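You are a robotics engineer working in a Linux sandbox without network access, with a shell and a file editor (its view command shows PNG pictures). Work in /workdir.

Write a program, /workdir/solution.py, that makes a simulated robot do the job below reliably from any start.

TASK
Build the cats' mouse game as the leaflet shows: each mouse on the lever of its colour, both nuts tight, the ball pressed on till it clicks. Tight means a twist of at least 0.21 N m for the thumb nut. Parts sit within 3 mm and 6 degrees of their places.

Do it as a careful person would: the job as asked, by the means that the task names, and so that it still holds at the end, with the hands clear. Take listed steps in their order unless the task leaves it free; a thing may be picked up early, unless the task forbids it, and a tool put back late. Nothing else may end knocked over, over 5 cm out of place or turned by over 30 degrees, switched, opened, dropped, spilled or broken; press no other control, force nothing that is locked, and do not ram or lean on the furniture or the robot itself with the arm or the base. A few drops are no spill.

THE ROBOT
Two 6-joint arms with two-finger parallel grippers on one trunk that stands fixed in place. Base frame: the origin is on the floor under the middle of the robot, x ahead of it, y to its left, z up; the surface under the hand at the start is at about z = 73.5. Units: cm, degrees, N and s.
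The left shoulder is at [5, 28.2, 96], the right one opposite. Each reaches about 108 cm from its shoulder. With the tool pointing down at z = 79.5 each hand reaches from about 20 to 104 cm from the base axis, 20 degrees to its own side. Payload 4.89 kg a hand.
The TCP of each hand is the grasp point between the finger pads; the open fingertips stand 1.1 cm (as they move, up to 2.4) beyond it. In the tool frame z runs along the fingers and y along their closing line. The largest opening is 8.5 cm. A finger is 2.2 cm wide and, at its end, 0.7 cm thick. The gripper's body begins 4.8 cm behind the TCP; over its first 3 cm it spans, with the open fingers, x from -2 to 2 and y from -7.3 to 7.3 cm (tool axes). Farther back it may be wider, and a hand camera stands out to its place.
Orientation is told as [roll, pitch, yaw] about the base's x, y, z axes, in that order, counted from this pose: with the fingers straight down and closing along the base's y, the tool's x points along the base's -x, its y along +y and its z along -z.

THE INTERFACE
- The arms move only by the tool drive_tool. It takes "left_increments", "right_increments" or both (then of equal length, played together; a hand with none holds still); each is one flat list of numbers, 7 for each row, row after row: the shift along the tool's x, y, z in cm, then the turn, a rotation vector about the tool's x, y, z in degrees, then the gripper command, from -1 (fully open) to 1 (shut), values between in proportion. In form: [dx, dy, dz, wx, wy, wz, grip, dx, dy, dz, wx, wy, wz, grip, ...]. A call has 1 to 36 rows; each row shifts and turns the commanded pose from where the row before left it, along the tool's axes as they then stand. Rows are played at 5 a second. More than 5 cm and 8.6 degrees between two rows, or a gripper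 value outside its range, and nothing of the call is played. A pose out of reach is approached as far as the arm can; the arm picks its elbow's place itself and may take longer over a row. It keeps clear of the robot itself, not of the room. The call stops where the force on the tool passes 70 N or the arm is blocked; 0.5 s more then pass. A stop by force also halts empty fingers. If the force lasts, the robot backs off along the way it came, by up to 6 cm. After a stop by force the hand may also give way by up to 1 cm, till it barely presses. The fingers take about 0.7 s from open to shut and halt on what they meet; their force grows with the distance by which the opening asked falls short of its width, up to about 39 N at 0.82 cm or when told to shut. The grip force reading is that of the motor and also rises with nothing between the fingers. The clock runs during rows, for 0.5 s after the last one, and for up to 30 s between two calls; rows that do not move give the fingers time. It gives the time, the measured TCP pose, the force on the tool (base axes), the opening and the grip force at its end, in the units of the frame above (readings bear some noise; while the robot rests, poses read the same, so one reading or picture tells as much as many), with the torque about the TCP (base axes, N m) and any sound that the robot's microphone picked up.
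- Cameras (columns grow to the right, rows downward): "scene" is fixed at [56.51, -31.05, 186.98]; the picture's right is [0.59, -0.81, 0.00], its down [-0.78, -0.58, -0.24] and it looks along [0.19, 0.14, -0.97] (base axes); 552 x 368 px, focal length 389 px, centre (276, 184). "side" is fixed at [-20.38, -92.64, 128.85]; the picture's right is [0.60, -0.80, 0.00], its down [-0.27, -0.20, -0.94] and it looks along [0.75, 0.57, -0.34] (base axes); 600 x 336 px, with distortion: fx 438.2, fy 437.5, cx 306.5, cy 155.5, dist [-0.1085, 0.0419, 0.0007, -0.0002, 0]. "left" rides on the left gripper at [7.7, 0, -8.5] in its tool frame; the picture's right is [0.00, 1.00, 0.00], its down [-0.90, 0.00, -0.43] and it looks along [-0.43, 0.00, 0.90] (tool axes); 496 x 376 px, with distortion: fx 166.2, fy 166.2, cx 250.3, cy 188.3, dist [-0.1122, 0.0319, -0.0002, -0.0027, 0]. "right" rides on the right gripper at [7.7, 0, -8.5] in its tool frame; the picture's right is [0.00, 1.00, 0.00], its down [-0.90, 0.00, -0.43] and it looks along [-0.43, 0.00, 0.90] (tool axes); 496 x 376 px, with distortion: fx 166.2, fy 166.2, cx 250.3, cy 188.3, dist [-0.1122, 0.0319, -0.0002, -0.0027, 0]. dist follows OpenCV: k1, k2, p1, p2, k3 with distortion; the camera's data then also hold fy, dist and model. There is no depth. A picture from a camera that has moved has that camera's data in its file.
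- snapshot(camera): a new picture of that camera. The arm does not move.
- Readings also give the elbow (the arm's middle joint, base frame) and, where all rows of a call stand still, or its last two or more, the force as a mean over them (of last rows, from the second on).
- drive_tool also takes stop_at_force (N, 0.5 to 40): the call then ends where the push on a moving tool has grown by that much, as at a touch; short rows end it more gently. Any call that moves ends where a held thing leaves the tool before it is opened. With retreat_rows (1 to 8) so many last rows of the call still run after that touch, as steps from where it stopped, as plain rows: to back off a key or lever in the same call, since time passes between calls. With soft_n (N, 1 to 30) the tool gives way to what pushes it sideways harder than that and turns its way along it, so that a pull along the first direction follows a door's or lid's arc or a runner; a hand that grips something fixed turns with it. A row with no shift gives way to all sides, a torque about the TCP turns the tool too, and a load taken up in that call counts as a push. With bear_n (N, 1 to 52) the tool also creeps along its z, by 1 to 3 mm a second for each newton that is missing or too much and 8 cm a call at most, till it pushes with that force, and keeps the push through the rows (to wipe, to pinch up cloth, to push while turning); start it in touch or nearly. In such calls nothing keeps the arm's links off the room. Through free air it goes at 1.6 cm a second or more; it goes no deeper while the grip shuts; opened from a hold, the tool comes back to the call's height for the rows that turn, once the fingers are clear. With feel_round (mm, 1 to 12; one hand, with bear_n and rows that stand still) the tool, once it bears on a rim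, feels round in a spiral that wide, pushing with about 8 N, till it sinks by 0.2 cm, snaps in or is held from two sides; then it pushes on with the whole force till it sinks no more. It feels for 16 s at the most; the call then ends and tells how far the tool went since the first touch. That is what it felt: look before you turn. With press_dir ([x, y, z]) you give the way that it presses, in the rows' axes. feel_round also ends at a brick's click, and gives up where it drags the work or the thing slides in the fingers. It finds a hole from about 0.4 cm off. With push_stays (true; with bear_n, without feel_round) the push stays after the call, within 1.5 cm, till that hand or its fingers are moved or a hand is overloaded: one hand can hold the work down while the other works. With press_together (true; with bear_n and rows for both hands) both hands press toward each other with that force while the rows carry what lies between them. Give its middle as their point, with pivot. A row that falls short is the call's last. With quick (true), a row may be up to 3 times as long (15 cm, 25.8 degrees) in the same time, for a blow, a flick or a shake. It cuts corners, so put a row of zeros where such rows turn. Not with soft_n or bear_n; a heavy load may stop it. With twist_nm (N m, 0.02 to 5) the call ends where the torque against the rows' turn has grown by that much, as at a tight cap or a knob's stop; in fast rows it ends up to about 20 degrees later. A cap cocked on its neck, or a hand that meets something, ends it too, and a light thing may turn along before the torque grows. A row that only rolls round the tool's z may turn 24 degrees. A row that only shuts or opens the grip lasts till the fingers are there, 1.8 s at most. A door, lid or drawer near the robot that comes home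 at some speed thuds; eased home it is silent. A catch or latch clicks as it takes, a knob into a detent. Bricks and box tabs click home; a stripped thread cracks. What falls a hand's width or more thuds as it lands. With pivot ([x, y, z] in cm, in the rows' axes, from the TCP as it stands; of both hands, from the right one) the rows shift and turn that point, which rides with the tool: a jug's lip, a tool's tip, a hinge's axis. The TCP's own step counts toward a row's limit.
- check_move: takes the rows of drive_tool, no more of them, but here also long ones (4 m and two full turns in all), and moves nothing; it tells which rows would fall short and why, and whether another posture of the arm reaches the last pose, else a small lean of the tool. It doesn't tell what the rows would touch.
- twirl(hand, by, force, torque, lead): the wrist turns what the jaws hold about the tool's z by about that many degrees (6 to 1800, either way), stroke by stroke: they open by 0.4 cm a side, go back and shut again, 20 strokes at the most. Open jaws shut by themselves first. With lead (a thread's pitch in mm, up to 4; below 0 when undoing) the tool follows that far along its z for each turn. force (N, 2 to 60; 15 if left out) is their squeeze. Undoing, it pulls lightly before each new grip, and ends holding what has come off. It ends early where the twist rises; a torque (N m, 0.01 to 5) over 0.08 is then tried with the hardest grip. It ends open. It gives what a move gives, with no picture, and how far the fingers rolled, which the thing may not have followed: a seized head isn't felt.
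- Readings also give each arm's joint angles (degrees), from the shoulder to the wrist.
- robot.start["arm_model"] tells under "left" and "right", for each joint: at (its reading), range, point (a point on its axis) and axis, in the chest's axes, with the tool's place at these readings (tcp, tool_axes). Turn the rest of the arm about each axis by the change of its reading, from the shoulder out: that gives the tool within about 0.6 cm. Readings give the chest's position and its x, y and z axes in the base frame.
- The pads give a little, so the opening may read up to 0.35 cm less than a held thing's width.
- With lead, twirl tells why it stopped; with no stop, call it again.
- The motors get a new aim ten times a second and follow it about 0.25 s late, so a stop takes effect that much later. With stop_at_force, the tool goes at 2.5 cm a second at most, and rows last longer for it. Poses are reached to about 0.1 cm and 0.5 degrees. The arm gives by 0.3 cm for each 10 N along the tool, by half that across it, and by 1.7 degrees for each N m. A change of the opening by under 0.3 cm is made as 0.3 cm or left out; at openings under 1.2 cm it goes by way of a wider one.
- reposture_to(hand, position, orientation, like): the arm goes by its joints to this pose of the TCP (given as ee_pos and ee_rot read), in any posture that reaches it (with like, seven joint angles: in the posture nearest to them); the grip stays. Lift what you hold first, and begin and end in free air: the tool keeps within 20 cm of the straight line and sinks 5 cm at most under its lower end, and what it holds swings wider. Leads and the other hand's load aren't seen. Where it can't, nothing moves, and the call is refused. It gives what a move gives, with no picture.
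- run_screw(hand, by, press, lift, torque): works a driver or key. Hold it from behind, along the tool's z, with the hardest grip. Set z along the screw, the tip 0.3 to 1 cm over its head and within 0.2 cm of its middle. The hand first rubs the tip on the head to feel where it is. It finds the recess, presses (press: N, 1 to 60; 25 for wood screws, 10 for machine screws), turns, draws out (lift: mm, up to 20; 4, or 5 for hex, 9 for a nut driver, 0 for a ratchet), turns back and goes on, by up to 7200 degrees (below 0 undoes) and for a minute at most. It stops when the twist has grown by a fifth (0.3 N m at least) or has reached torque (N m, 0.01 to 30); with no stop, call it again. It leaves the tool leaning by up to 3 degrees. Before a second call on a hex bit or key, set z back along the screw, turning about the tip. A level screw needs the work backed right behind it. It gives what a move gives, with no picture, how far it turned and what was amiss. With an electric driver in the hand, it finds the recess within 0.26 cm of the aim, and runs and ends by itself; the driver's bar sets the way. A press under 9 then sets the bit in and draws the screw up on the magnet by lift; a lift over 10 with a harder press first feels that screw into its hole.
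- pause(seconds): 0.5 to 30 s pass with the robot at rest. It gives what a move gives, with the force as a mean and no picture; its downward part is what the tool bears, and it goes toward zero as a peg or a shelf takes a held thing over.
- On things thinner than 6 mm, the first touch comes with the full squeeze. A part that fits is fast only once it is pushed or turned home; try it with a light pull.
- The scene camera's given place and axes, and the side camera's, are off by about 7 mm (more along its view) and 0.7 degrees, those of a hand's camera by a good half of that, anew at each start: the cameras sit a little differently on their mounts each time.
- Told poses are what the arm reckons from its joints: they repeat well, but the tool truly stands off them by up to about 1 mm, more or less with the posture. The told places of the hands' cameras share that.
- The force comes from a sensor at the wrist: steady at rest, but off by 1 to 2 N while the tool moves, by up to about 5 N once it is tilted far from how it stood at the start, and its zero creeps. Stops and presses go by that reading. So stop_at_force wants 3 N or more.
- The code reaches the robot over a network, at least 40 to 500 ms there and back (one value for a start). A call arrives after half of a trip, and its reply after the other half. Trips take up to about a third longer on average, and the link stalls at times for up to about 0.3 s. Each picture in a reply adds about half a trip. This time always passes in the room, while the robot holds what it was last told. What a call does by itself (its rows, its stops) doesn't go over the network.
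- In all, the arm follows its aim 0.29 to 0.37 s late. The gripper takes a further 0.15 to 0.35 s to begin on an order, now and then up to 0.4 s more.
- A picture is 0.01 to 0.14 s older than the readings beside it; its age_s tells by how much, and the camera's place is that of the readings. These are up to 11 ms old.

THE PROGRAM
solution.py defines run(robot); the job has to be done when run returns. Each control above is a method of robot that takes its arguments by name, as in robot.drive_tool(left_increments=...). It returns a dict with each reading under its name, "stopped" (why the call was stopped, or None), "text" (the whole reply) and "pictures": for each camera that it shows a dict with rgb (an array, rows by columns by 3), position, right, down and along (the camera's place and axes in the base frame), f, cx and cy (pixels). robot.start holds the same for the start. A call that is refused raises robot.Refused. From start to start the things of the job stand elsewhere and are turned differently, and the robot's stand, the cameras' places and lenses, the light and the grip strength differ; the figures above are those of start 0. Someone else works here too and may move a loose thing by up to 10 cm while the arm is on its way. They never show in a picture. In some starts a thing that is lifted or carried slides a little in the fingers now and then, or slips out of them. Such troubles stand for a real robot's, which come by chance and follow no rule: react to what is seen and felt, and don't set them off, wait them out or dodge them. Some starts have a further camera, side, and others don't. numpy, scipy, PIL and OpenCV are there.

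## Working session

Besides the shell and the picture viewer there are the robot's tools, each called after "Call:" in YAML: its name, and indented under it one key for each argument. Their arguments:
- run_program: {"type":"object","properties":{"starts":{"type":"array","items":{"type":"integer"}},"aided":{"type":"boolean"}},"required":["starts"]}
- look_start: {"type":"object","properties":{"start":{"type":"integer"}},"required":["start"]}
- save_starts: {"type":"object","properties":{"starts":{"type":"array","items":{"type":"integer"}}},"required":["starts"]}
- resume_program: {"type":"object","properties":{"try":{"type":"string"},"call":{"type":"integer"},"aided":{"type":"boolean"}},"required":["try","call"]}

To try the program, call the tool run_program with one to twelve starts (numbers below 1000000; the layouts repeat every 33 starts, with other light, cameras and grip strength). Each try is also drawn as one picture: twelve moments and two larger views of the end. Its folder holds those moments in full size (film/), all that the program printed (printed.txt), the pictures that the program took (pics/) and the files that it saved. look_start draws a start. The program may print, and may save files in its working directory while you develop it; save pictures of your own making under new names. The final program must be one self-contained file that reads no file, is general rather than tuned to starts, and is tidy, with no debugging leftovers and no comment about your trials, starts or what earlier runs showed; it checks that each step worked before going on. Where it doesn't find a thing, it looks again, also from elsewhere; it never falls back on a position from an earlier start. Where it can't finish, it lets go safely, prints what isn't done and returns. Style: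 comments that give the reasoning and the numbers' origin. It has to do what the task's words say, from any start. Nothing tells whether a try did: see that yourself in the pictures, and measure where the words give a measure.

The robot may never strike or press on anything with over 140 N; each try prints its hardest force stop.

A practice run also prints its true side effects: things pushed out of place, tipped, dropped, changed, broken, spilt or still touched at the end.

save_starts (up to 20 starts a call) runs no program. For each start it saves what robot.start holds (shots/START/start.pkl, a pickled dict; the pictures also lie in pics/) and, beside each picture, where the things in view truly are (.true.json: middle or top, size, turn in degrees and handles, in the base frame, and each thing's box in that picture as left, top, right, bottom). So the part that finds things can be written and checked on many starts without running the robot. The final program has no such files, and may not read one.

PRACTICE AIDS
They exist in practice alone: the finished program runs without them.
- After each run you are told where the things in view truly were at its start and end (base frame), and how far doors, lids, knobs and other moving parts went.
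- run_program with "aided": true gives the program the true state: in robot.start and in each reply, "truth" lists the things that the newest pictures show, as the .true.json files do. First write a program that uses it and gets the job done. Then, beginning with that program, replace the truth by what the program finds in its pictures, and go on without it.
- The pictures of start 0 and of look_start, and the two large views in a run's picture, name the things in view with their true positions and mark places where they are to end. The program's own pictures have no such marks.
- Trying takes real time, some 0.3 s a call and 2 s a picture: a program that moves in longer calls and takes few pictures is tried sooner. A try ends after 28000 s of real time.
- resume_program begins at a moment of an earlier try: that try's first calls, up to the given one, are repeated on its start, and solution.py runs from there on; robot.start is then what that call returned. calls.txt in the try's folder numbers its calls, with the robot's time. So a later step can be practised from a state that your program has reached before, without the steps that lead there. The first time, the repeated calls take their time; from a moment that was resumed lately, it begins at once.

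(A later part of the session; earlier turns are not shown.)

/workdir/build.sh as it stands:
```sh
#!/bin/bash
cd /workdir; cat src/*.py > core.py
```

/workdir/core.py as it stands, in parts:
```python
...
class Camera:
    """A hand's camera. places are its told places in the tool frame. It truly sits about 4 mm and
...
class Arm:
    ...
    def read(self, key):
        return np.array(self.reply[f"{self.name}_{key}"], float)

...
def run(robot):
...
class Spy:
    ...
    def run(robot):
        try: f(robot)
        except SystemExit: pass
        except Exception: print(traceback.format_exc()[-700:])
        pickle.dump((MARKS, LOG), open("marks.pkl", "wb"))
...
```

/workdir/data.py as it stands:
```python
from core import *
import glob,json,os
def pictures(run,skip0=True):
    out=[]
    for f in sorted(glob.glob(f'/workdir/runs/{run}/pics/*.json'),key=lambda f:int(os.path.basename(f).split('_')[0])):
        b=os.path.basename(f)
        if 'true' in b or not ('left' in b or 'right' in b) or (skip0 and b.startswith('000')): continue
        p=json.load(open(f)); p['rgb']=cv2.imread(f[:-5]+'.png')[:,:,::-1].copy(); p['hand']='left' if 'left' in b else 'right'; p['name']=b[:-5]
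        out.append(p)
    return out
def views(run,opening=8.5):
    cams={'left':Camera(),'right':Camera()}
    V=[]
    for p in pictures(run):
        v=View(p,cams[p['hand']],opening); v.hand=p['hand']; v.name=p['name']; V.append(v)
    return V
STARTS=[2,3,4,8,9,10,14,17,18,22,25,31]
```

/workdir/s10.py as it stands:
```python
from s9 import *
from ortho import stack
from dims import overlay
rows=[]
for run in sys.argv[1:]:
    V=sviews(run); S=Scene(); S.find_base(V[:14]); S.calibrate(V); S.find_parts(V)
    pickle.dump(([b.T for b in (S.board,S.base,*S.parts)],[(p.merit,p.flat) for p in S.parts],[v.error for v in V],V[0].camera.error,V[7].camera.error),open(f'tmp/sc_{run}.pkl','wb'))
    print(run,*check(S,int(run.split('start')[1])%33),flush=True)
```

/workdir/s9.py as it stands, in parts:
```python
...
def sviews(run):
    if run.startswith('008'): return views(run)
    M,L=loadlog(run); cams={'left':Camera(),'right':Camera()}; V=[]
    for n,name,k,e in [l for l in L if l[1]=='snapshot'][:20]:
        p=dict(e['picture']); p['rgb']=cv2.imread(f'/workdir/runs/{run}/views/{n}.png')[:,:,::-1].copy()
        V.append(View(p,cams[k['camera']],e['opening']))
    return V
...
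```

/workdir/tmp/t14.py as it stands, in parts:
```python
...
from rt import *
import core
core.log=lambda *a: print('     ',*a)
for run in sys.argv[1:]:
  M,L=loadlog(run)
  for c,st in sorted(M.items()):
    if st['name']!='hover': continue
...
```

```bash
cd /workdir; python3 - <<'E'
s=open('s9.py').read()
s=s.replace("    if run.startswith('008'): return views(run)\n","""    import core
    def init(self): self.error,self.places,self.woods=np.zeros(6),[(7.68,0.01,-8.425)],[]
    core.Camera.__init__=init
    if run.startswith('008'): return views(run)
""")
open('s9.py','w').write(s)
E
cat s6.py | sed -n 1,22p | cut -c1-220; (time python3 s10.py 008_start{2,3,4,8,9,10} 033_start{35,36,37}) > tmp/s_a.txt 2>&1 & (python3 s10.py 008_start{17,18,22,25,31} 033_start{39,43,44}) > tmp/s_b.txt 2>&1; wait; cat tmp/s_a.txt tmp/s_b.txt | cut -c1-260
```

```text
from data import *
from things import things
import time,sys,pickle
np.set_printoptions(precision=2,suppress=True,linewidth=200)
def check(S,s):
    TT=things(s); out=[]
    for p in S.parts:
        tr=[t for t in TT if p.sort in t['name'] and (p.colour in t['name'] or p.sort not in('lever','mouse','drum'))]
        bad=p.T is None
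        if not bad:
            tilt=angle(p.T[:3,2],Z); tilt=min(tilt,180-tilt) if len(p.kind.same) in(4,48) else tilt
            if tr:
                t=min(tr,key=lambda t:np.linalg.norm(p.centre-t['centre'])); d=np.linalg.norm(p.centre-t['centre'])
                bad=(d>.6 or abs(tilt-t['tilt'])>25) and not(p.sort=='drum' and d>4 and tilt<30)
            bad=bad or p.merit<.45
        if bad: out.append(f"\n   {p.name} true {[(t['centre'],t['tilt']) for t in tr]} "+' '.join(f"({sc:.2f} {b.T[0,3]:.0f},{b.T[1,3]:.0f} t{angle(b.T[:3,2],Z):.0f} s{b.support:.2f} f{b.fill:.2f})" for sc,b,m in p.log)
    out.insert(0,' '.join(f'{p.merit*100:.0f}/{p.lean:.0f}' if p.T is not None else '-' for p in S.parts))
    return out
if __name__=='__main__':
  for s in map(int,sys.argv[1:]):
    V=views(f'008_start{s}'); t=time.time(); S=Scene(); ok=S.find_base(V); t1=time.time(); S.find_parts(V)
    print(s,ok,f'{t1-t:.0f}+{time.time()-t1:.0f}s',S.base.T[:3,3],S.board.T[:3,3]-S.base.T[:3,3],f'{S.board.support:.2f}',*check(S,s),flush=True)
008_start2 92/0 75/18 90/0 79/0 77/0 78/0 76/0 97/0 90/18 94/0 88/11 95/0 86/0 94/75 92/0 72/13 83/0 80/0 82/0 91/0
008_start3 94/0 87/0 92/0 71/12 83/0 81/0 77/0 94/0 93/11 84/0 62/10 95/11 90/0 70/75 93/0 90/0 79/0 64/0 80/0 85/0
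008_start4 95/0 82/0 93/0 80/0 85/0 82/0 78/0 95/0 89/11 91/0 88/13 90/0 84/90 95/0 94/0 90/0 85/0 85/0 86/0 85/0
008_start8 93/0 77/0 94/0 76/0 86/0 76/0 78/0 93/12 93/0 85/0 81/16 94/0 92/0 91/75 94/0 91/0 88/0 81/0 83/0 89/0
008_start9 94/0 82/0 92/0 72/12 75/0 80/0 68/0 92/0 91/14 89/0 79/0 93/0 78/90 84/75 93/0 74/8 75/92 83/0 64/0 88/0
008_start10 96/0 81/0 95/0 77/0 84/0 80/0 81/0 95/0 92/0 92/0 89/0 90/0 80/90 96/75 94/0 87/0 78/0 76/0 89/0 87/0
033_start35 90/0 71/20 92/0 77/0 73/0 77/0 73/0 89/17 88/0 90/0 86/11 92/0 88/0 91/75 91/0 79/45 78/0 64/0 83/0 92/0
033_start36 94/0 85/0 94/0 75/0 82/0 80/0 78/0 96/0 93/11 87/0 77/0 95/11 94/0 75/75 93/0 90/0 79/0 62/0 82/0 91/0
033_start37 93/0 78/23 90/0 74/0 84/0 82/0 80/0 95/13 93/0 86/0 83/8 93/0 82/86 78/57 94/0 88/0 82/0 82/0 85/0 84/0

real	8m27.785s
user	8m20.967s
sys	0m0.492s
008_start17 94/0 83/0 92/0 76/0 79/0 77/0 55/0 90/0 81/11 83/0 59/11 88/0 88/0 62/75 90/0 88/0 56/0 61/0 75/0 81/0
008_start18 92/0 79/0 82/0 83/0 80/0 78/0 74/0 96/0 93/0 91/0 82/11 94/0 88/0 81/75 85/9 84/0 70/0 81/75 77/0 87/92
008_start22 95/0 89/5 95/0 77/0 86/0 82/0 78/0 96/12 95/0 91/0 83/0 91/0 88/0 90/75 91/0 87/13 81/92 80/0 83/0 77/92
008_start25 95/0 81/0 93/0 81/0 78/0 82/0 81/0 96/16 90/14 92/10 85/0 96/0 94/10 90/75 93/0 74/9 81/0 89/92 77/0 87/0
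008_start31 93/0 82/0 94/0 75/0 81/0 81/0 74/0 97/0 95/16 91/0 89/18 96/10 91/0 90/75 92/0 90/0 77/0 86/0 83/0 86/0
033_start39 94/0 81/8 81/0 76/0 85/0 78/0 75/0 94/0 86/11 93/0 82/0 87/0 84/0 85/75 93/0 93/0 80/0 85/0 85/0 83/0
033_start43 95/0 84/0 93/0 76/0 84/0 78/0 79/0 95/0 94/0 88/0 86/0 97/0 89/90 90/75 93/0 92/0 81/0 89/0 85/0 90/0
033_start44 93/0 83/0 93/0 73/0 84/0 81/0 77/0 94/0 92/0 81/0 71/0 93/10 93/0 66/76 92/0 91/0 68/0 76/0 79/0 78/0
```

```bash
cd /workdir; ./build.sh; cp core.py solution.py; python3 -c "import solution"
```

```text
(no output)
```

Call:
run_program:
  starts: [37,5,8,51,55,58]
  aided: true

```text
start 37: the program ran to its end; ended at 698 s after 258 calls; force stops 0; side effects: none; picture: runs/034_start37/film.png
truly, at the start (base frame, cm): beech base middle [88.7, 2.0, 83.8], turned -90.0 degrees; red lever middle [91.0, 33.8, 75.7], turned -90.0 degrees; red mouse middle [78.2, -22.3, 76.6], turned -90.0 degrees; yellow lever middle [91.0, 26.3, 75.7], turned -90.0 degrees; yellow mouse middle [81.0, 46.1, 76.6], turned -17.0 degrees; green lever middle [91.0, -22.3, 75.7], turned -90.0 degrees; green mouse middle [71.3, -40.3, 76.6], turned -119.0 degrees; blue lever middle [91.0, -29.8, 75.7], turned -90.0 degrees; blue mouse middle [75.5, 46.6, 76.6], turned 126.0 degrees; keeper bar middle [88.0, 41.5, 75.0], turned 0.0 degrees; back wall middle [90.0, -34.7, 77.1], turned -3.0 degrees; side block middle [61.4, -12.9, 74.7], turned -165.0 degrees; side block middle [74.4, 19.8, 77.1], turned 0.0 degrees; cheese lid middle [72.1, 1.4, 75.0], turned -90.0 degrees; beige sisal drum middle [65.1, 36.8, 76.1], turned -158.0 degrees; teal sisal drum middle [67.9, -24.6, 76.4], turned 94.0 degrees
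truly, at the end (base frame, cm): beech base middle [80.3, -10.6, 83.8], turned -62.0 degrees; red lever middle [91.0, 33.6, 75.7], turned -90.0 degrees; red mouse middle [75.1, -25.1, 76.6], turned -133.0 degrees; yellow lever middle [91.0, 26.1, 75.7], turned -90.0 degrees; yellow mouse middle [81.0, 45.9, 76.6], turned -17.0 degrees; green lever middle [92.7, -27.5, 75.7], turned -70.0 degrees; green mouse middle [71.3, -40.5, 76.6], turned -119.0 degrees; blue lever middle [91.1, -31.8, 75.7], turned -85.0 degrees; blue mouse middle [75.5, 46.4, 76.6], turned 126.0 degrees; keeper bar middle [88.0, 41.4, 75.0], turned 0.0 degrees; back wall middle [90.0, -35.0, 77.1], turned -3.0 degrees; side block middle [61.4, -12.9, 74.7], turned -165.0 degrees; side block middle [79.5, 55.8, 76.2], turned 75.0 degrees; cheese lid middle [74.4, 3.1, 78.1], turned -65.0 degrees; beige sisal drum middle [65.0, 36.7, 76.1], turned -159.0 degrees; teal sisal drum middle [67.9, -24.7, 76.4], turned 94.0 degrees
Setback: the cheese lid is not in the fingers.
Setback: the left arm did not get where it should.
Setback: the left arm did not get where it should.
Setback: the left arm did not get where it should.
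Setback: the cheese lid has turned in the fingers.
Setback: the cheese lid has turned in the fingers.
Setback: the base was not where it had been.
Setback: the base was not where it had been.
Stopped, as there were too many setbacks. Not built in: red lever, yellow lever, green lever, blue lever, brown keeper, red mouse, yellow mouse, green mouse, blue mouse, white block, white block, white wall, cheese lid, brass nut, brass nut, beige drum, teal drum, beige drum, teal drum, pink ball

start 5: the program ran to its end; ended at 1748 s after 672 calls; force stops 0; side effects: none; picture: runs/034_start5/film.png
truly, at the start (base frame, cm): beech base middle [88.7, -18.0, 83.8], turned -90.0 degrees; red lever middle [90.1, 14.7, 75.7], turned 90.0 degrees; red mouse middle [63.8, -22.4, 75.7], turned -157.0 degrees; yellow lever middle [91.0, 6.3, 75.7], turned -90.0 degrees; yellow mouse middle [87.0, 33.2, 75.7], turned -46.0 degrees; green lever middle [68.8, -37.5, 75.7], turned -89.0 degrees; green mouse middle [78.2, -48.3, 76.6], turned -90.0 degrees; blue lever middle [91.0, -49.8, 75.7], turned -90.0 degrees; blue mouse middle [78.2, 6.3, 76.6], turned -90.0 degrees; keeper bar middle [88.0, 21.5, 75.0], turned 0.0 degrees; back wall middle [88.0, -57.5, 77.1], turned 0.0 degrees; side block middle [68.9, -0.2, 77.1], turned 0.0 degrees; side block middle [63.1, -6.9, 76.2], turned -178.0 degrees; cheese lid middle [72.1, -18.6, 75.0], turned -90.0 degrees; beige sisal drum middle [71.0, 8.0, 76.4], turned -90.0 degrees; teal sisal drum middle [69.4, -44.6, 76.4], turned -118.0 degrees
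truly, at the end (base frame, cm): beech base middle [82.2, -18.0, 83.8], turned -90.0 degrees; red lever middle [80.5, -6.1, 78.6], turned -91.0 degrees; red mouse middle [86.6, -6.2, 80.7], turned -90.0 degrees; yellow lever middle [80.5, -11.1, 78.6], turned -90.0 degrees; yellow mouse middle [86.6, -11.0, 80.7], turned -89.0 degrees; green lever middle [80.5, -16.1, 78.6], turned -90.0 degrees; green mouse middle [86.6, -16.1, 80.7], turned -89.0 degrees; blue lever middle [80.5, -21.0, 78.6], turned -89.0 degrees; blue mouse middle [86.7, -20.9, 80.7], turned -88.0 degrees; keeper bar middle [79.2, -13.5, 79.7], turned -90.0 degrees; back wall middle [90.8, -13.5, 78.6], turned 90.0 degrees; side block middle [86.7, -24.8, 78.6], turned 90.0 degrees; side block middle [86.7, -2.2, 78.6], turned -90.0 degrees; cheese lid middle [86.7, -13.5, 82.0], turned -90.0 degrees; beige sisal drum middle [80.2, -32.1, 85.9], turned -120.0 degrees; teal sisal drum middle [80.2, -32.1, 81.9], turned -103.0 degrees
Setback: the white block is not in the fingers.
Setback: the brass nut is not in the fingers.
The game is built.

start 8: the program ran to its end; ended at 1755 s after 648 calls; force stops 0; side effects: none; picture: runs/034_start8/film.png
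truly, at the start (base frame, cm): beech base middle [88.7, -18.0, 83.8], turned -90.0 degrees; red lever middle [91.0, 13.8, 75.7], turned -90.0 degrees; red mouse middle [78.2, -39.4, 76.6], turned -171.0 degrees; yellow lever middle [91.0, 6.3, 75.7], turned -90.0 degrees; yellow mouse middle [74.7, 14.3, 76.6], turned -157.0 degrees; green lever middle [91.0, -42.3, 75.7], turned -90.0 degrees; green mouse middle [77.2, -51.6, 76.6], turned 178.0 degrees; blue lever middle [91.0, -49.8, 75.7], turned -90.0 degrees; blue mouse middle [78.2, 6.3, 76.6], turned -90.0 degrees; keeper bar middle [80.4, 21.1, 75.0], turned -179.0 degrees; back wall middle [97.4, -60.5, 77.1], turned -30.0 degrees; side block middle [63.4, -4.8, 76.2], turned -124.0 degrees; side block middle [63.5, 18.2, 76.2], turned -4.0 degrees; cheese lid middle [72.1, -18.6, 75.0], turned -90.0 degrees; beige sisal drum middle [79.8, 27.7, 76.3], turned 90.0 degrees; teal sisal drum middle [64.6, -40.9, 76.0], turned -32.0 degrees
truly, at the end (base frame, cm): beech base middle [82.1, -18.2, 83.8], turned -90.0 degrees; red lever middle [80.6, -6.2, 78.6], turned -90.0 degrees; red mouse middle [86.8, -6.3, 80.7], turned -90.0 degrees; yellow lever middle [80.5, -11.2, 78.6], turned -90.0 degrees; yellow mouse middle [86.6, -11.3, 80.7], turned -91.0 degrees; green lever middle [80.5, -16.2, 78.6], turned -91.0 degrees; green mouse middle [86.7, -16.3, 80.7], turned -91.0 degrees; blue lever middle [80.4, -21.1, 78.6], turned -90.0 degrees; blue mouse middle [86.7, -21.1, 80.7], turned -88.0 degrees; keeper bar middle [79.1, -13.7, 79.7], turned -90.0 degrees; back wall middle [90.7, -13.7, 78.6], turned 90.0 degrees; side block middle [86.8, -2.5, 78.6], turned -90.0 degrees; side block middle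 [86.6, -25.0, 78.6], turned -91.0 degrees; cheese lid middle [86.6, -13.7, 82.0], turned -90.0 degrees; beige sisal drum middle [80.1, -32.2, 85.9], turned -44.0 degrees; teal sisal drum middle [80.0, -32.2, 81.9], turned -32.0 degrees
Setback: the white block is not in the fingers.
The game is built.

start 51: the program ran to its end; ended at 1689 s after 650 calls; force stops 0; side effects: none; picture: runs/034_start51/film.png
truly, at the start (base frame, cm): beech base middle [88.7, -13.0, 83.8], turned -90.0 degrees; red lever middle [89.4, 31.5, 75.7], turned 90.0 degrees; red mouse middle [63.8, -20.8, 75.7], turned -157.0 degrees; yellow lever middle [91.0, 11.3, 75.7], turned -90.0 degrees; yellow mouse middle [78.0, 34.8, 75.4], turned 178.0 degrees; green lever middle [91.0, -37.3, 75.7], turned -90.0 degrees; green mouse middle [73.2, -47.2, 76.6], turned 78.0 degrees; blue lever middle [91.0, -44.8, 75.7], turned -90.0 degrees; blue mouse middle [70.6, 36.1, 74.8], turned -174.0 degrees; keeper bar middle [88.0, 26.5, 75.0], turned 0.0 degrees; back wall middle [88.0, -52.5, 77.1], turned 0.0 degrees; side block middle [62.7, 7.2, 76.2], turned 163.0 degrees; side block middle [62.2, -4.9, 76.2], turned -171.0 degrees; cheese lid middle [72.1, -13.6, 75.0], turned -90.0 degrees; beige sisal drum middle [71.0, 13.0, 76.4], turned -90.0 degrees; teal sisal drum middle [71.0, -39.0, 76.4], turned -90.0 degrees
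truly, at the end (base frame, cm): beech base middle [80.9, -13.2, 83.8], turned -91.0 degrees; red lever middle [79.3, -1.3, 78.6], turned -91.0 degrees; red mouse middle [85.5, -1.3, 80.7], turned -92.0 degrees; yellow lever middle [79.3, -6.2, 78.6], turned -91.0 degrees; yellow mouse middle [85.6, -6.2, 80.7], turned -92.0 degrees; green lever middle [79.3, -11.2, 78.6], turned -91.0 degrees; green mouse middle [85.5, -11.2, 80.7], turned -88.0 degrees; blue lever middle [79.2, -16.1, 78.6], turned -91.0 degrees; blue mouse middle [85.4, -16.3, 80.7], turned -89.0 degrees; keeper bar middle [77.9, -8.7, 79.7], turned -91.0 degrees; back wall middle [89.5, -8.7, 78.6], turned 89.0 degrees; side block middle [85.6, 2.5, 78.6], turned 90.0 degrees; side block middle [85.4, -20.0, 78.6], turned -91.0 degrees; cheese lid middle [85.5, -8.8, 82.0], turned -91.0 degrees; beige sisal drum middle [78.7, -27.3, 77.9], turned -106.0 degrees; teal sisal drum middle [78.7, -27.2, 81.9], turned -61.0 degrees
The game is built.

start 55: the program ran to its end; ended at 3105 s after 1228 calls; force stops 0; side effects: none; picture: runs/034_start55/film.png
truly, at the start (base frame, cm): beech base middle [88.7, -18.0, 83.8], turned -90.0 degrees; red lever middle [91.0, 13.8, 75.7], turned -90.0 degrees; red mouse middle [62.9, -46.4, 74.8], turned 91.0 degrees; yellow lever middle [91.0, 6.3, 75.7], turned -90.0 degrees; yellow mouse middle [78.2, 12.3, 76.6], turned -90.0 degrees; green lever middle [91.0, -42.3, 75.7], turned -90.0 degrees; green mouse middle [78.2, -48.3, 76.6], turned -90.0 degrees; blue lever middle [91.0, -49.8, 75.7], turned -90.0 degrees; blue mouse middle [62.3, 20.8, 74.8], turned 93.0 degrees; keeper bar middle [84.3, 29.6, 74.8], turned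 41.0 degrees; back wall middle [88.0, -57.5, 77.1], turned 0.0 degrees; side block middle [63.9, -1.5, 76.2], turned -172.0 degrees; side block middle [74.4, -0.2, 77.1], turned 0.0 degrees; cheese lid middle [72.1, -18.6, 75.0], turned -90.0 degrees; beige sisal drum middle [71.0, 8.0, 76.4], turned -90.0 degrees; teal sisal drum middle [64.6, -27.1, 76.0], turned 98.0 degrees
truly, at the end (base frame, cm): beech base middle [82.4, -17.7, 83.8], turned -91.0 degrees; red lever middle [80.9, -5.7, 78.6], turned -91.0 degrees; red mouse middle [87.1, -5.8, 80.7], turned -90.0 degrees; yellow lever middle [80.8, -10.7, 78.6], turned -91.0 degrees; yellow mouse middle [86.9, -10.8, 80.7], turned -89.0 degrees; green lever middle [80.7, -15.7, 78.6], turned -91.0 degrees; green mouse middle [86.8, -15.7, 80.7], turned -90.0 degrees; blue lever middle [80.7, -20.6, 78.6], turned -91.0 degrees; blue mouse middle [86.8, -20.7, 80.7], turned -95.0 degrees; keeper bar middle [79.5, -13.1, 79.7], turned -91.0 degrees; back wall middle [91.1, -13.3, 78.6], turned 89.0 degrees; side block middle [87.2, -1.9, 78.6], turned -91.0 degrees; side block middle [86.7, -24.5, 78.6], turned -91.0 degrees; cheese lid middle [87.0, -13.2, 82.0], turned -91.0 degrees; beige sisal drum middle [71.0, 8.0, 76.4], turned -90.0 degrees; teal sisal drum middle [64.6, -27.1, 76.0], turned 98.0 degrees
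Setback: the green lever is not in the fingers.
Setback: the white block is not in the fingers.
Setback: the white block is not in the fingers.
Setback: a nut does not take its thread.
Setback: the brass nut is not in the fingers.
Setback: the brass nut is not in the fingers.
Setback: the brass nut is not in the fingers.
Setback: the brass nut does not come to stand upright.
Setback: the brass nut does not come to stand upright.
Setback: the brass nut is not in the fingers.
Setback: a nut did not get tight.
Setback: the brass nut does not come to stand upright.
Setback: the brass nut does not come to stand upright.
Setback: the brass nut is not in the fingers.
Stopped, as there were too many setbacks. Not built in: brass nut, beige drum, teal drum, beige drum, teal drum, pink ball

start 58: the program ran to its end; ended at 1964 s after 760 calls; force stops 0; side effects: none; picture: runs/034_start58/film.png
truly, at the start (base frame, cm): beech base middle [88.7, -3.0, 83.8], turned -90.0 degrees; red lever middle [91.0, 28.8, 75.7], turned -90.0 degrees; red mouse middle [63.5, -11.7, 75.7], turned 35.0 degrees; yellow lever middle [91.0, 21.3, 75.7], turned -90.0 degrees; yellow mouse middle [78.8, 46.1, 74.8], turned -9.0 degrees; green lever middle [91.0, -27.3, 75.7], turned -90.0 degrees; green mouse middle [72.7, -34.6, 76.6], turned 152.0 degrees; blue lever middle [91.0, -34.8, 75.7], turned -90.0 degrees; blue mouse middle [64.2, 41.2, 75.7], turned 90.0 degrees; keeper bar middle [88.0, 36.5, 75.0], turned 0.0 degrees; back wall middle [89.2, -44.7, 77.1], turned 19.0 degrees; side block middle [63.9, -2.6, 76.7], turned -74.0 degrees; side block middle [74.4, 14.8, 77.1], turned 0.0 degrees; cheese lid middle [72.1, -3.6, 75.0], turned -90.0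 degrees; beige sisal drum middle [71.2, 30.5, 76.4], turned -105.0 degrees; teal sisal drum middle [65.1, -27.7, 76.1], turned 6.0 degrees
truly, at the end (base frame, cm): beech base middle [78.0, -2.7, 83.8], turned -90.0 degrees; red lever middle [76.3, 9.2, 78.6], turned -89.0 degrees; red mouse middle [82.5, 9.3, 80.7], turned -88.0 degrees; yellow lever middle [76.3, 4.3, 78.6], turned -91.0 degrees; yellow mouse middle [82.5, 4.1, 80.7], turned -91.0 degrees; green lever middle [76.3, -0.8, 78.6], turned -91.0 degrees; green mouse middle [82.5, -0.9, 80.7], turned -90.0 degrees; blue lever middle [76.3, -5.8, 78.6], turned -91.0 degrees; blue mouse middle [82.5, -5.8, 80.7], turned -90.0 degrees; keeper bar middle [74.9, 1.7, 79.7], turned -91.0 degrees; back wall middle [86.5, 1.6, 78.6], turned 90.0 degrees; side block middle [82.4, -9.5, 78.6], turned 90.0 degrees; side block middle [82.5, 13.0, 78.6], turned -90.0 degrees; cheese lid middle [82.5, 1.8, 82.0], turned -90.0 degrees; beige sisal drum middle [75.9, -16.7, 85.9], turned -151.0 degrees; teal sisal drum middle [75.9, -16.7, 81.9], turned 22.0 degrees
Setback: the red lever is not where it was.
Setback: a nut does not take its thread.
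The game is built.
```

```bash
cd /workdir; ls; wc -c src/*
```

```text
__pycache__
all6.sh
b1.py
b2.py
b3.py
b4.py
b5.py
b6.py
b7.py
b8.py
ba.py
build.sh
core.py
data.py
dims.py
ed.py
exp
exp.sh
geo.py
h1.py
kin.py
leaf.py
lg.py
lu.py
m1.py
m2.py
m3.py
m4.py
mini.py
o1.py
o2.py
ortho.py
p1.py
p2.py
pics
rt.py
runs
s1.py
s10.py
s11.py
s12.py
s13.py
s2.py
s3.py
s4.py
s5.py
s6.py
s7.py
s8.py
s9.py
sheet.py
shots
solution.py
src
start0
things.py
tmp
up.py
  7312 src/10_geometry.py
 10713 src/20_parts.py
 13483 src/30_vision.py
  8330 src/40_find.py
 15391 src/45_scene.py
  5526 src/50_arm.py
 18136 src/60_plan.py
  1046 src/65_steps.py
 21273 src/70_hands.py
 17684 src/80_build.py
  4644 src/99_debug.py
123538 total
```

```bash
cd /workdir; cat src/80_build.py
```

```text
# ----------------------------------------------------------------------------------------------
# Building.
# ----------------------------------------------------------------------------------------------

HOVER = 0.7  # how far over its peg or slot a part is lined up
FIRM = 10  # N; more than feeling round bears with, so that never starts on a part that is sinking
PITCH = 1.25  # mm, as usual on a stud of 8 mm
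TIGHT = 0.3  # N m: the task's 0.21, and room for the error of the wrist's reading


class Builder(Hands):
    def near_place(self):
        """Where the base has to be for a hand to come straight down on the studs and the wall."""
        T = pose((*self.scene.base.T[:2, 3], BOARD))
        far = np.array([pose((x, y, 10), DOWN)
                        for x, y in ((WALL_X, MIDDLE), (STUD_X, ENDS[0]), (STUD_X, ENDS[1]))])
        while np.min([arm.posture(T @ far)[0] for arm in self.arms], 0).max() > 0.977:
            T = shifted(T, -0.25 * X)
        return T

    def look_at_base(self):
        base, views = self.scene.base, []
        for _ in range(2):
            point = apply(base.T, (0, 2, 3))
            views.append(self.look_at(self.nearest(point), point, views, 24, base))
        if not self.scene.find_base_near(views):
            self.scene.find_again(self.survey())
            raise Setback("the base was not where it had been")
        return views

    def fetch_base(self):
        """Clears the way and draws the base nearer, by one of its bearings."""
        scene, base, goal = self.scene, self.scene.base, self.near_place()
        way = base.T[0, 3] - goal[0, 3]
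        if way < 1 and abs(heading(base.T)) < 10:
            return
        lane = Body(Shape().box((-12, 10 + way), (-19.5, 19.5), (-1, 3)), goal)
        for part in scene.bodies(base, *scene.built)[::-1]:
            if depth_in(apply(part.T, part.shape.cloud), lane).max() > 0:
                self.put_aside(part, (lane,))
        views = self.look_at_base()
        move = plan_move(Holds(self.arms, base.kind, [base.T], Ground(scene, base)),
                         Holds(self.arms, base.kind, [goal], Ground(scene, base, *scene.built)))
        if not move:
            raise Setback("the base is out of reach")
        self.take(base, move, views)
        stopped = move.arm.go(goal @ move.grip, step=0.8, stop_at_force=25)
        log("   drag", stopped, move.arm.read("ft_force"))  # DBG
        self.release(move.arm, move.release)
        self.look_at_base()
        if base.T[0, 3] - goal[0, 3] > 1.5:
            raise Setback("the base did not come along")

    def see_with_game(self, views, *trials):
        """Fits the game and the trials to the same pictures, so that the arm's errors drop out."""
        scene = self.scene
        game = scene.fit_game(scene.base.T, (0.3, 0.3, 0.08, 0.2, 0.2, 1), views, (4, 2, 1, 0.6), trials)
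        if game.support < 0.45:
            raise Setback("the base is not where it was")
        scene.move_base(game.T)
        return game

    def line_up(self, arm, step, spin):
        """Brings the part just over its seat, first seen from a little higher. Returns the tool
        pose at which it will be home."""
        scene, part, views = self.scene, self.held, []
        seat = scene.base.T @ pose(step.at) @ spin
        first = arm.within_reach(shifted(seat @ inv(part.T), (step.entry + HOVER + 1.5) * Z))
        if step.sort in ("nut", "ball"):  # these must hit best, so the peg is seen from two sides
            aside = -70 if angles_of(first)[2] > -35 else 70
            self.travel(arm, arm.within_reach(turned(first, aside * Z, seat[:3, 3])))
            views.append(arm.look())
        self.travel(arm, first)
        # A mouse's peg is on a lever, and that has some play.
        levers = [p for p in scene.parts if step.sort == "mouse" and p.name == f"{step.colour} lever"]
        for _ in range(5):
            view, before = arm.look(), part.T
            held = self.in_hand(view)
            views = [*views, view] if part.T is before else [view]
            pegs = [Body(p.shape, p.T, (0.2, 0.2, 0.1, 0.5, 0.5, 1.5), part=p) for p in levers]
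            base = self.see_with_game(views, held, *pegs)
            seat = base.T @ pose(step.at) @ spin
            for peg in pegs:
                seat[:2, 3] = apply(peg.T, (6.2, 0, 2))[:2]
            home, up = seat @ inv(held.T), (step.entry + HOVER) * base.T[:3, 2]
            log("   line up", (home[:3, 3] + up - view.true_tool[:3, 3]), rotvec(home[:3, :3] @ view.true_tool[:3, :3].T), "held", (held.T - part.T)[:3, 3], rotvec(held.T[:3, :3] @ part.T[:3, :3].T), "base", round(base.T[2, 3] - BOARD, 2), rotvec(base.T[:3, :3]), "sup", np.array([b.support for b in (base, held, *pegs)]))  # DBG
            if apart(held.T, inv(self.move.grip))[0] > 0.3 or apart(held.T, inv(self.move.grip))[1] > 3:
                if (Ground(scene).room(arm, home, self.move.release) < -0.1 or arm.posture(home)[0] > STRETCH
                        or step.sort == "nut" and angle(home[:3, 2], -Z) > 3):
                    raise Setback(f"the {part.name} has slid too far in the fingers")
            ends = apply(held.T, part.shape.cloud)
            miss = np.abs(apply(shifted(home, up), ends) - apply(view.true_tool, ends)).max((0)) / (1, 1, 3)
            arm.go(shifted(home, up) @ inv(view.true_tool) @ arm.aim, step=1)
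            self.check_hold(arm)
            if miss.max() < 0.25:
                break
        part.T = held.T
        return shifted(arm.aim, -up)

    def lower(self, arm, home):
        """Lowers the part till it touches. Where that is too soon, a firmer push gets it over a
        chamfer or past a rub; if it stays, it bears on a rim, and the hand feels round."""
        down = unit(home[:3, 3] - arm.aim[:3, 3])

        def left():
            return (home[:3, 3] - arm.tool[:3, 3]) @ down

        for _ in range(3):
            for force, pace in (TOUCH, 0.4), (FIRM, 0.2):
                arm.go(shifted(arm.aim, (left() + 0.4) * down), step=pace, stop_at_force=force)
                self.check_hold(arm)
                log("   lower", force, arm.tool[:3, 3] - home[:3, 3], "F", arm.read("ft_force"), "M", arm.read("moment"), bool(arm.reply["stopped"]), *extra(arm.reply)[1:])  # DBG
                if left() < 0.35:
                    return
            arm.play([arm.aim] * 2, bear_n=8, feel_round=3, press_dir=list(down @ arm.aim[:3, :3]))
            self.check_hold(arm)
            log("   feel", arm.tool[:3, 3] - home[:3, 3], "F", arm.read("ft_force"), [x[:90] for x in extra(arm.reply)])  # DBG
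            if left() < 0.35:
                return
        raise Setback(f"the {self.held.name} does not go in")

    def start_thread(self, arm, home):
        """Sets the nut on its stud and turns it with a light push. The thread takes it from up to
        0.15 off; then it stands 0.6 over its seat, else 1.1, and a spot beside is tried."""
        for offset in (0 * X, *0.17 * ring(6)):
            arm.go(shifted(home, offset + 1.6 * Z), shifted(home, offset + 1.5 * Z))
            arm.go(shifted(home, offset + 0.3 * Z), step=0.2, stop_at_force=TOUCH)
            touch = arm.tool[2, 3] - home[2, 3]  # DBG
            arm.go(turned(arm.aim, -150 * Z, arm.aim[:3, 3]), bear_n=5)
            self.check_hold(arm)
            log("   thread", offset, round(touch, 2), arm.tool[:3, 3] - home[:3, 3])  # DBG
            if arm.tool[2, 3] - home[2, 3] < 0.85:
                return
            arm.go(shifted(arm.aim, 0.6 * Z))
        raise Setback("a nut does not take its thread")

    def tighten(self, arm, home):
        """Twirls the nut down, some six turns, till the twist is reached with it on the lid."""
        nut, grip = self.held, self.held.T
        self.release(arm, self.width + 0.8, 0)
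        for _ in range(5):
            arm.go(pose(arm.aim[:3, 3], home[:3, :3]))
            seen = Body(nut.shape, pose(nut.T[:3, 3]), (0.2, 0.2, 0.3, 2, 2, 2), part=nut)
            base = self.see_with_game([arm.look()], seen)
            log("   nut", (inv(base.T) @ seen.T)[:3, 3], round(seen.support, 2), (seen.T - arm.tool @ grip)[:3, 3])  # DBG
            if seen.support < 0.55:
                break
            arm.go(shifted(arm.aim, (seen.T - arm.tool)[:3, 3] * (1, 1, 0)))
            arm.note(self.robot.twirl(hand=arm.name, by=1800, lead=PITCH, torque=TIGHT), arm.aim)
            log("   twirl", arm.tool[:3, 3] - home[:3, 3], angles_of(arm.tool), extra(arm.reply))  # DBG
            nut.T, stopped = arm.tool @ grip, arm.reply["stopped"] or ""
            arm.grip(self.width + 0.8)
            if "torque" in stopped:
                if arm.tool[2, 3] - home[2, 3] < 0.35:
                    arm.go(pose(arm.aim[:3, 3], home[:3, :3]))
                    return
                # Tight too soon, so it sits askew: back off and let the thread take anew.
                arm.go(pose(arm.aim[:3, 3], turn(Z, -150) @ home[:3, :3]))
                arm.note(self.robot.twirl(hand=arm.name, by=-300, lead=-PITCH), arm.aim)
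                arm.grip(self.width + 0.8)
        arm.go(shifted(arm.aim, RISE * Z), step=1.5)
        raise Setback("a nut did not get tight")

    def slip_on(self, arm, home):
        """Lowers the ball over its pin. The grip is too light to feel by, but where the pin misses,
        the ball tips or slides up in the fingers, and the camera sees that."""
        ball, before, arm.clicked = self.held, self.held.T, False
        arm.go(shifted(home, 0.2 * unit((arm.aim - home)[:3, 3])), step=0.15)
        self.in_hand(arm.look())
        slid, tipped = apart(before, ball.T)
        log("   slip on", slid, tipped, arm.tool[:3, 3] - home[:3, 3], arm.read("ft_force"))  # DBG
        if slid > 0.45 or tipped > 7:
            arm.go(shifted(arm.aim, 2 * Z), step=0.5)
            raise Setback("the ball missed its pin")

    def press_on(self, arm, seat):
        """Presses on the ball's top with the shut fingertips, ever harder till it clicks."""
        arm.grip(0)
        top = pose(seat[:3, 3] + (2 + finger_reach(0)) * Z, turn(Z, angles_of(arm.aim)[2]) @ DOWN)
        arm.go(shifted(top, 1.6 * Z), step=1.5)
        touched = arm.go(shifted(top, -0.9 * Z), step=0.25, stop_at_force=TOUCH)
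        for force in (10, 18, 26, 34, 42, 50, 52) if touched else ():  # push fits take 5 to 45 N
            arm.play([arm.aim] * 5, bear_n=force)
            log("   press", force, arm.tool[:3, 3] - top[:3, 3], arm.read("ft_force"), arm.reply.get("heard"))  # DBG
            if arm.clicked or arm.tool[2, 3] < top[2, 3] - 1:
                break
        arm.go(shifted(top, 3 * Z), step=1)
        arm.grip(OPEN)
        if not arm.clicked:
            raise Setback("the ball did not click")

    def prepare(self, part, step):
        """Returns the move that takes the part to its seat. Where none does so from where it is,
        as it leans, lies or is too far off, it is first stood on a better spot."""
        scene = self.scene
        for _ in range(5):
            views, take = self.holds_on(part)
            ground = Ground(scene, part)
            put = Holds(self.arms, part.kind, [scene.base.T @ pose(step.at)], ground,
                        step.entry + HOVER, 3 if step.sort == "nut" else 56)
            move = plan_move(take, put) if part.flat and part.lean < 5 else None
            log("plan", part.name, part.centre, f"merit {part.merit:.2f} lean {part.lean:.0f} flat {part.flat}", move and round(move.cost, 1))  # DBG
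            if move:
                return move, views
            move = plan_rest(scene, ground, part, take, put)
            if not move:
                raise Setback(f"there is no way to bring the {part.name} to its place")
            self.shift(part, move, views)
        raise Setback(f"the {part.name} does not come to stand upright")

    def fell_in(self, part, step):
        """Whether a part that slipped out right over its seat has fallen into it."""
        scene, seat = self.scene, self.scene.base.T @ pose(step.at)
        point = apply(seat, part.kind.middle)
        if (part.name != f"{step.colour} {step.sort}" or part.sort in ("mouse", "nut", "ball")
                or part.T is None or np.linalg.norm((part.centre - point)[:2]) > 2):
            return False
        arm, part.T = self.nearest(point), seat
        view = self.look_at(arm, point, but=part)
        merit = scene.judge(part, seat, [view], (0.2, 0.2, 0.1, 1, 1, 1))[1]
        log("fell in?", part.name, merit)  # DBG
        if merit > 0.5:
            with suppress(Setback):
                self.check_seat(arm, part, pose(step.at))
        return part in scene.built

    def build_next(self):
        scene = self.scene
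        mark("step", self, step=STEPS[len(scene.built)])  # DBG
        for part in scene.parts:
            if part.astray:
                if not self.fell_in(part, STEPS[len(scene.built)]):
                    self.inspect(part)
                    if scene.over_base(part.centre, 1):
                        self.put_aside(part)
                part.astray = False
        self.fetch_base()
        step = STEPS[len(scene.built)]
        loose = [p for p in scene.parts
                 if p.name == f"{step.colour} {step.sort}" and p not in scene.built]
        part = min(loose, key=lambda p: 999 if p.T is None else
                   np.linalg.norm(p.centre - apply(scene.base.T, step.at)) + 2 * p.lean)
        move, views = self.prepare(part, step)
        self.take(part, move, views)
        arm, spin = move.arm, inv(scene.base.T @ pose(step.at)) @ move.goal
        if step.sort == "nut":  # from this turn of the hand, the strokes keep its camera off the post
            spin = pose(rot=turn(Z, -angles_of(move.goal @ move.grip)[2])) @ spin
        mark("hover", self, step=step, arm=arm.name, spin=spin)  # DBG
        self.seat(arm, part, step, spin)

    def seat(self, arm, part, step, spin):
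        home, place = self.line_up(arm, step, spin), pose(step.at) @ spin
        if step.sort == "nut":
            self.start_thread(arm, home)
            self.tighten(arm, home)
            arm.go(arm.within_reach(shifted(arm.aim, RISE * Z)), step=1.5)
        elif step.sort == "ball":
            self.slip_on(arm, home)
            self.release(arm, self.move.release)
            self.press_on(arm, self.scene.base.T @ place)
        else:
            self.lower(arm, home)
            # The light base goes along with the part where the hand has pushed it aside.
            aside = (arm.tool - home)[:3, 3] * (1, 1, 0)
            self.scene.move_base(shifted(self.scene.base.T, 0.7 * aside))
            self.release(arm, self.move.release, max(RISE, step.entry + HOVER))
        self.check_seat(arm, part, place)

    def check_seat(self, arm, part, place):
        """Sees whether the part has stayed in its place; in doubt, also from two other sides."""
        scene, views = self.scene, [arm.look()]
        for allowed in 0.3, 0.42:
            body = Body(part.shape, scene.base.T @ place, (0.2, 0.2, 0.1, 1, 1, 1), part=part)
            base = self.see_with_game(views, body)
            seen, cloud = inv(base.T) @ body.T, part.shape.cloud
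            off = np.linalg.norm(apply(seen, cloud) - apply(place, cloud), axis=1).max()
            log("   seated", (seen - place)[:3, 3], rotvec(seen[:3, :3] @ place[:3, :3].T), f"off {off:.2f} sup {body.support:.2f} {base.support:.2f} base", base.T[:3, 3], rotvec(base.T[:3, :3]))  # DBG
            if body.support > 0.5 and off < allowed:
                part.on_base = place if part.sort in SNUG else seen
                scene.built.append(part)
                scene.move_base(base.T)
                return
            while len(views) < 3:
                views.append(self.look_at(arm, part.centre, views, but=part))
        raise Setback(f"the {part.name} does not sit in its place")

    def persist(self, action):
        """Does the action; after a setback the hand is emptied and the base is seen anew."""
        for arm in self.arms:
            arm.shunned = []
        for self.attempt in range(8):
            try:
                if self.held:
                    self.put_back()
                self.move = None
                if self.attempt and self.scene.base.T is not None:
                    self.look_at_base()
                return action()
            except (Setback, self.robot.Refused) as setback:
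                print(f"Setback: {setback}.")
                log("SETBACK", setback)  # DBG
                if self.last and self.last not in (self.scene.base, *self.scene.built):
                    self.last.upset()
                self.last = None
                if self.move:
                    self.move.arm.shunned += [T @ self.move.grip for T in (self.move.start, self.move.goal)]
        raise Setback("there were too many setbacks")

    def finish(self):
        """Puts down what is still held, and takes both hands away from the game."""
        for action in (self.put_back,) * bool(self.held) + tuple(
                partial(self.park, arm) for arm in self.arms):
            with suppress(Setback, self.robot.Refused):
                action()


def run(robot):
    builder = Builder(robot)
    built = builder.scene.built
    try:
        builder.persist(builder.first_look)
        mark("surveyed", builder)  # DBG
        while len(built) < len(STEPS):
            builder.persist(builder.build_next)
        print("The game is built.")
    except Setback as setback:
        print(f"Stopped, as {setback}. Not built in:",
              ", ".join(f"{step.colour} {step.sort}" for step in STEPS[len(built):]))
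    builder.finish()
```

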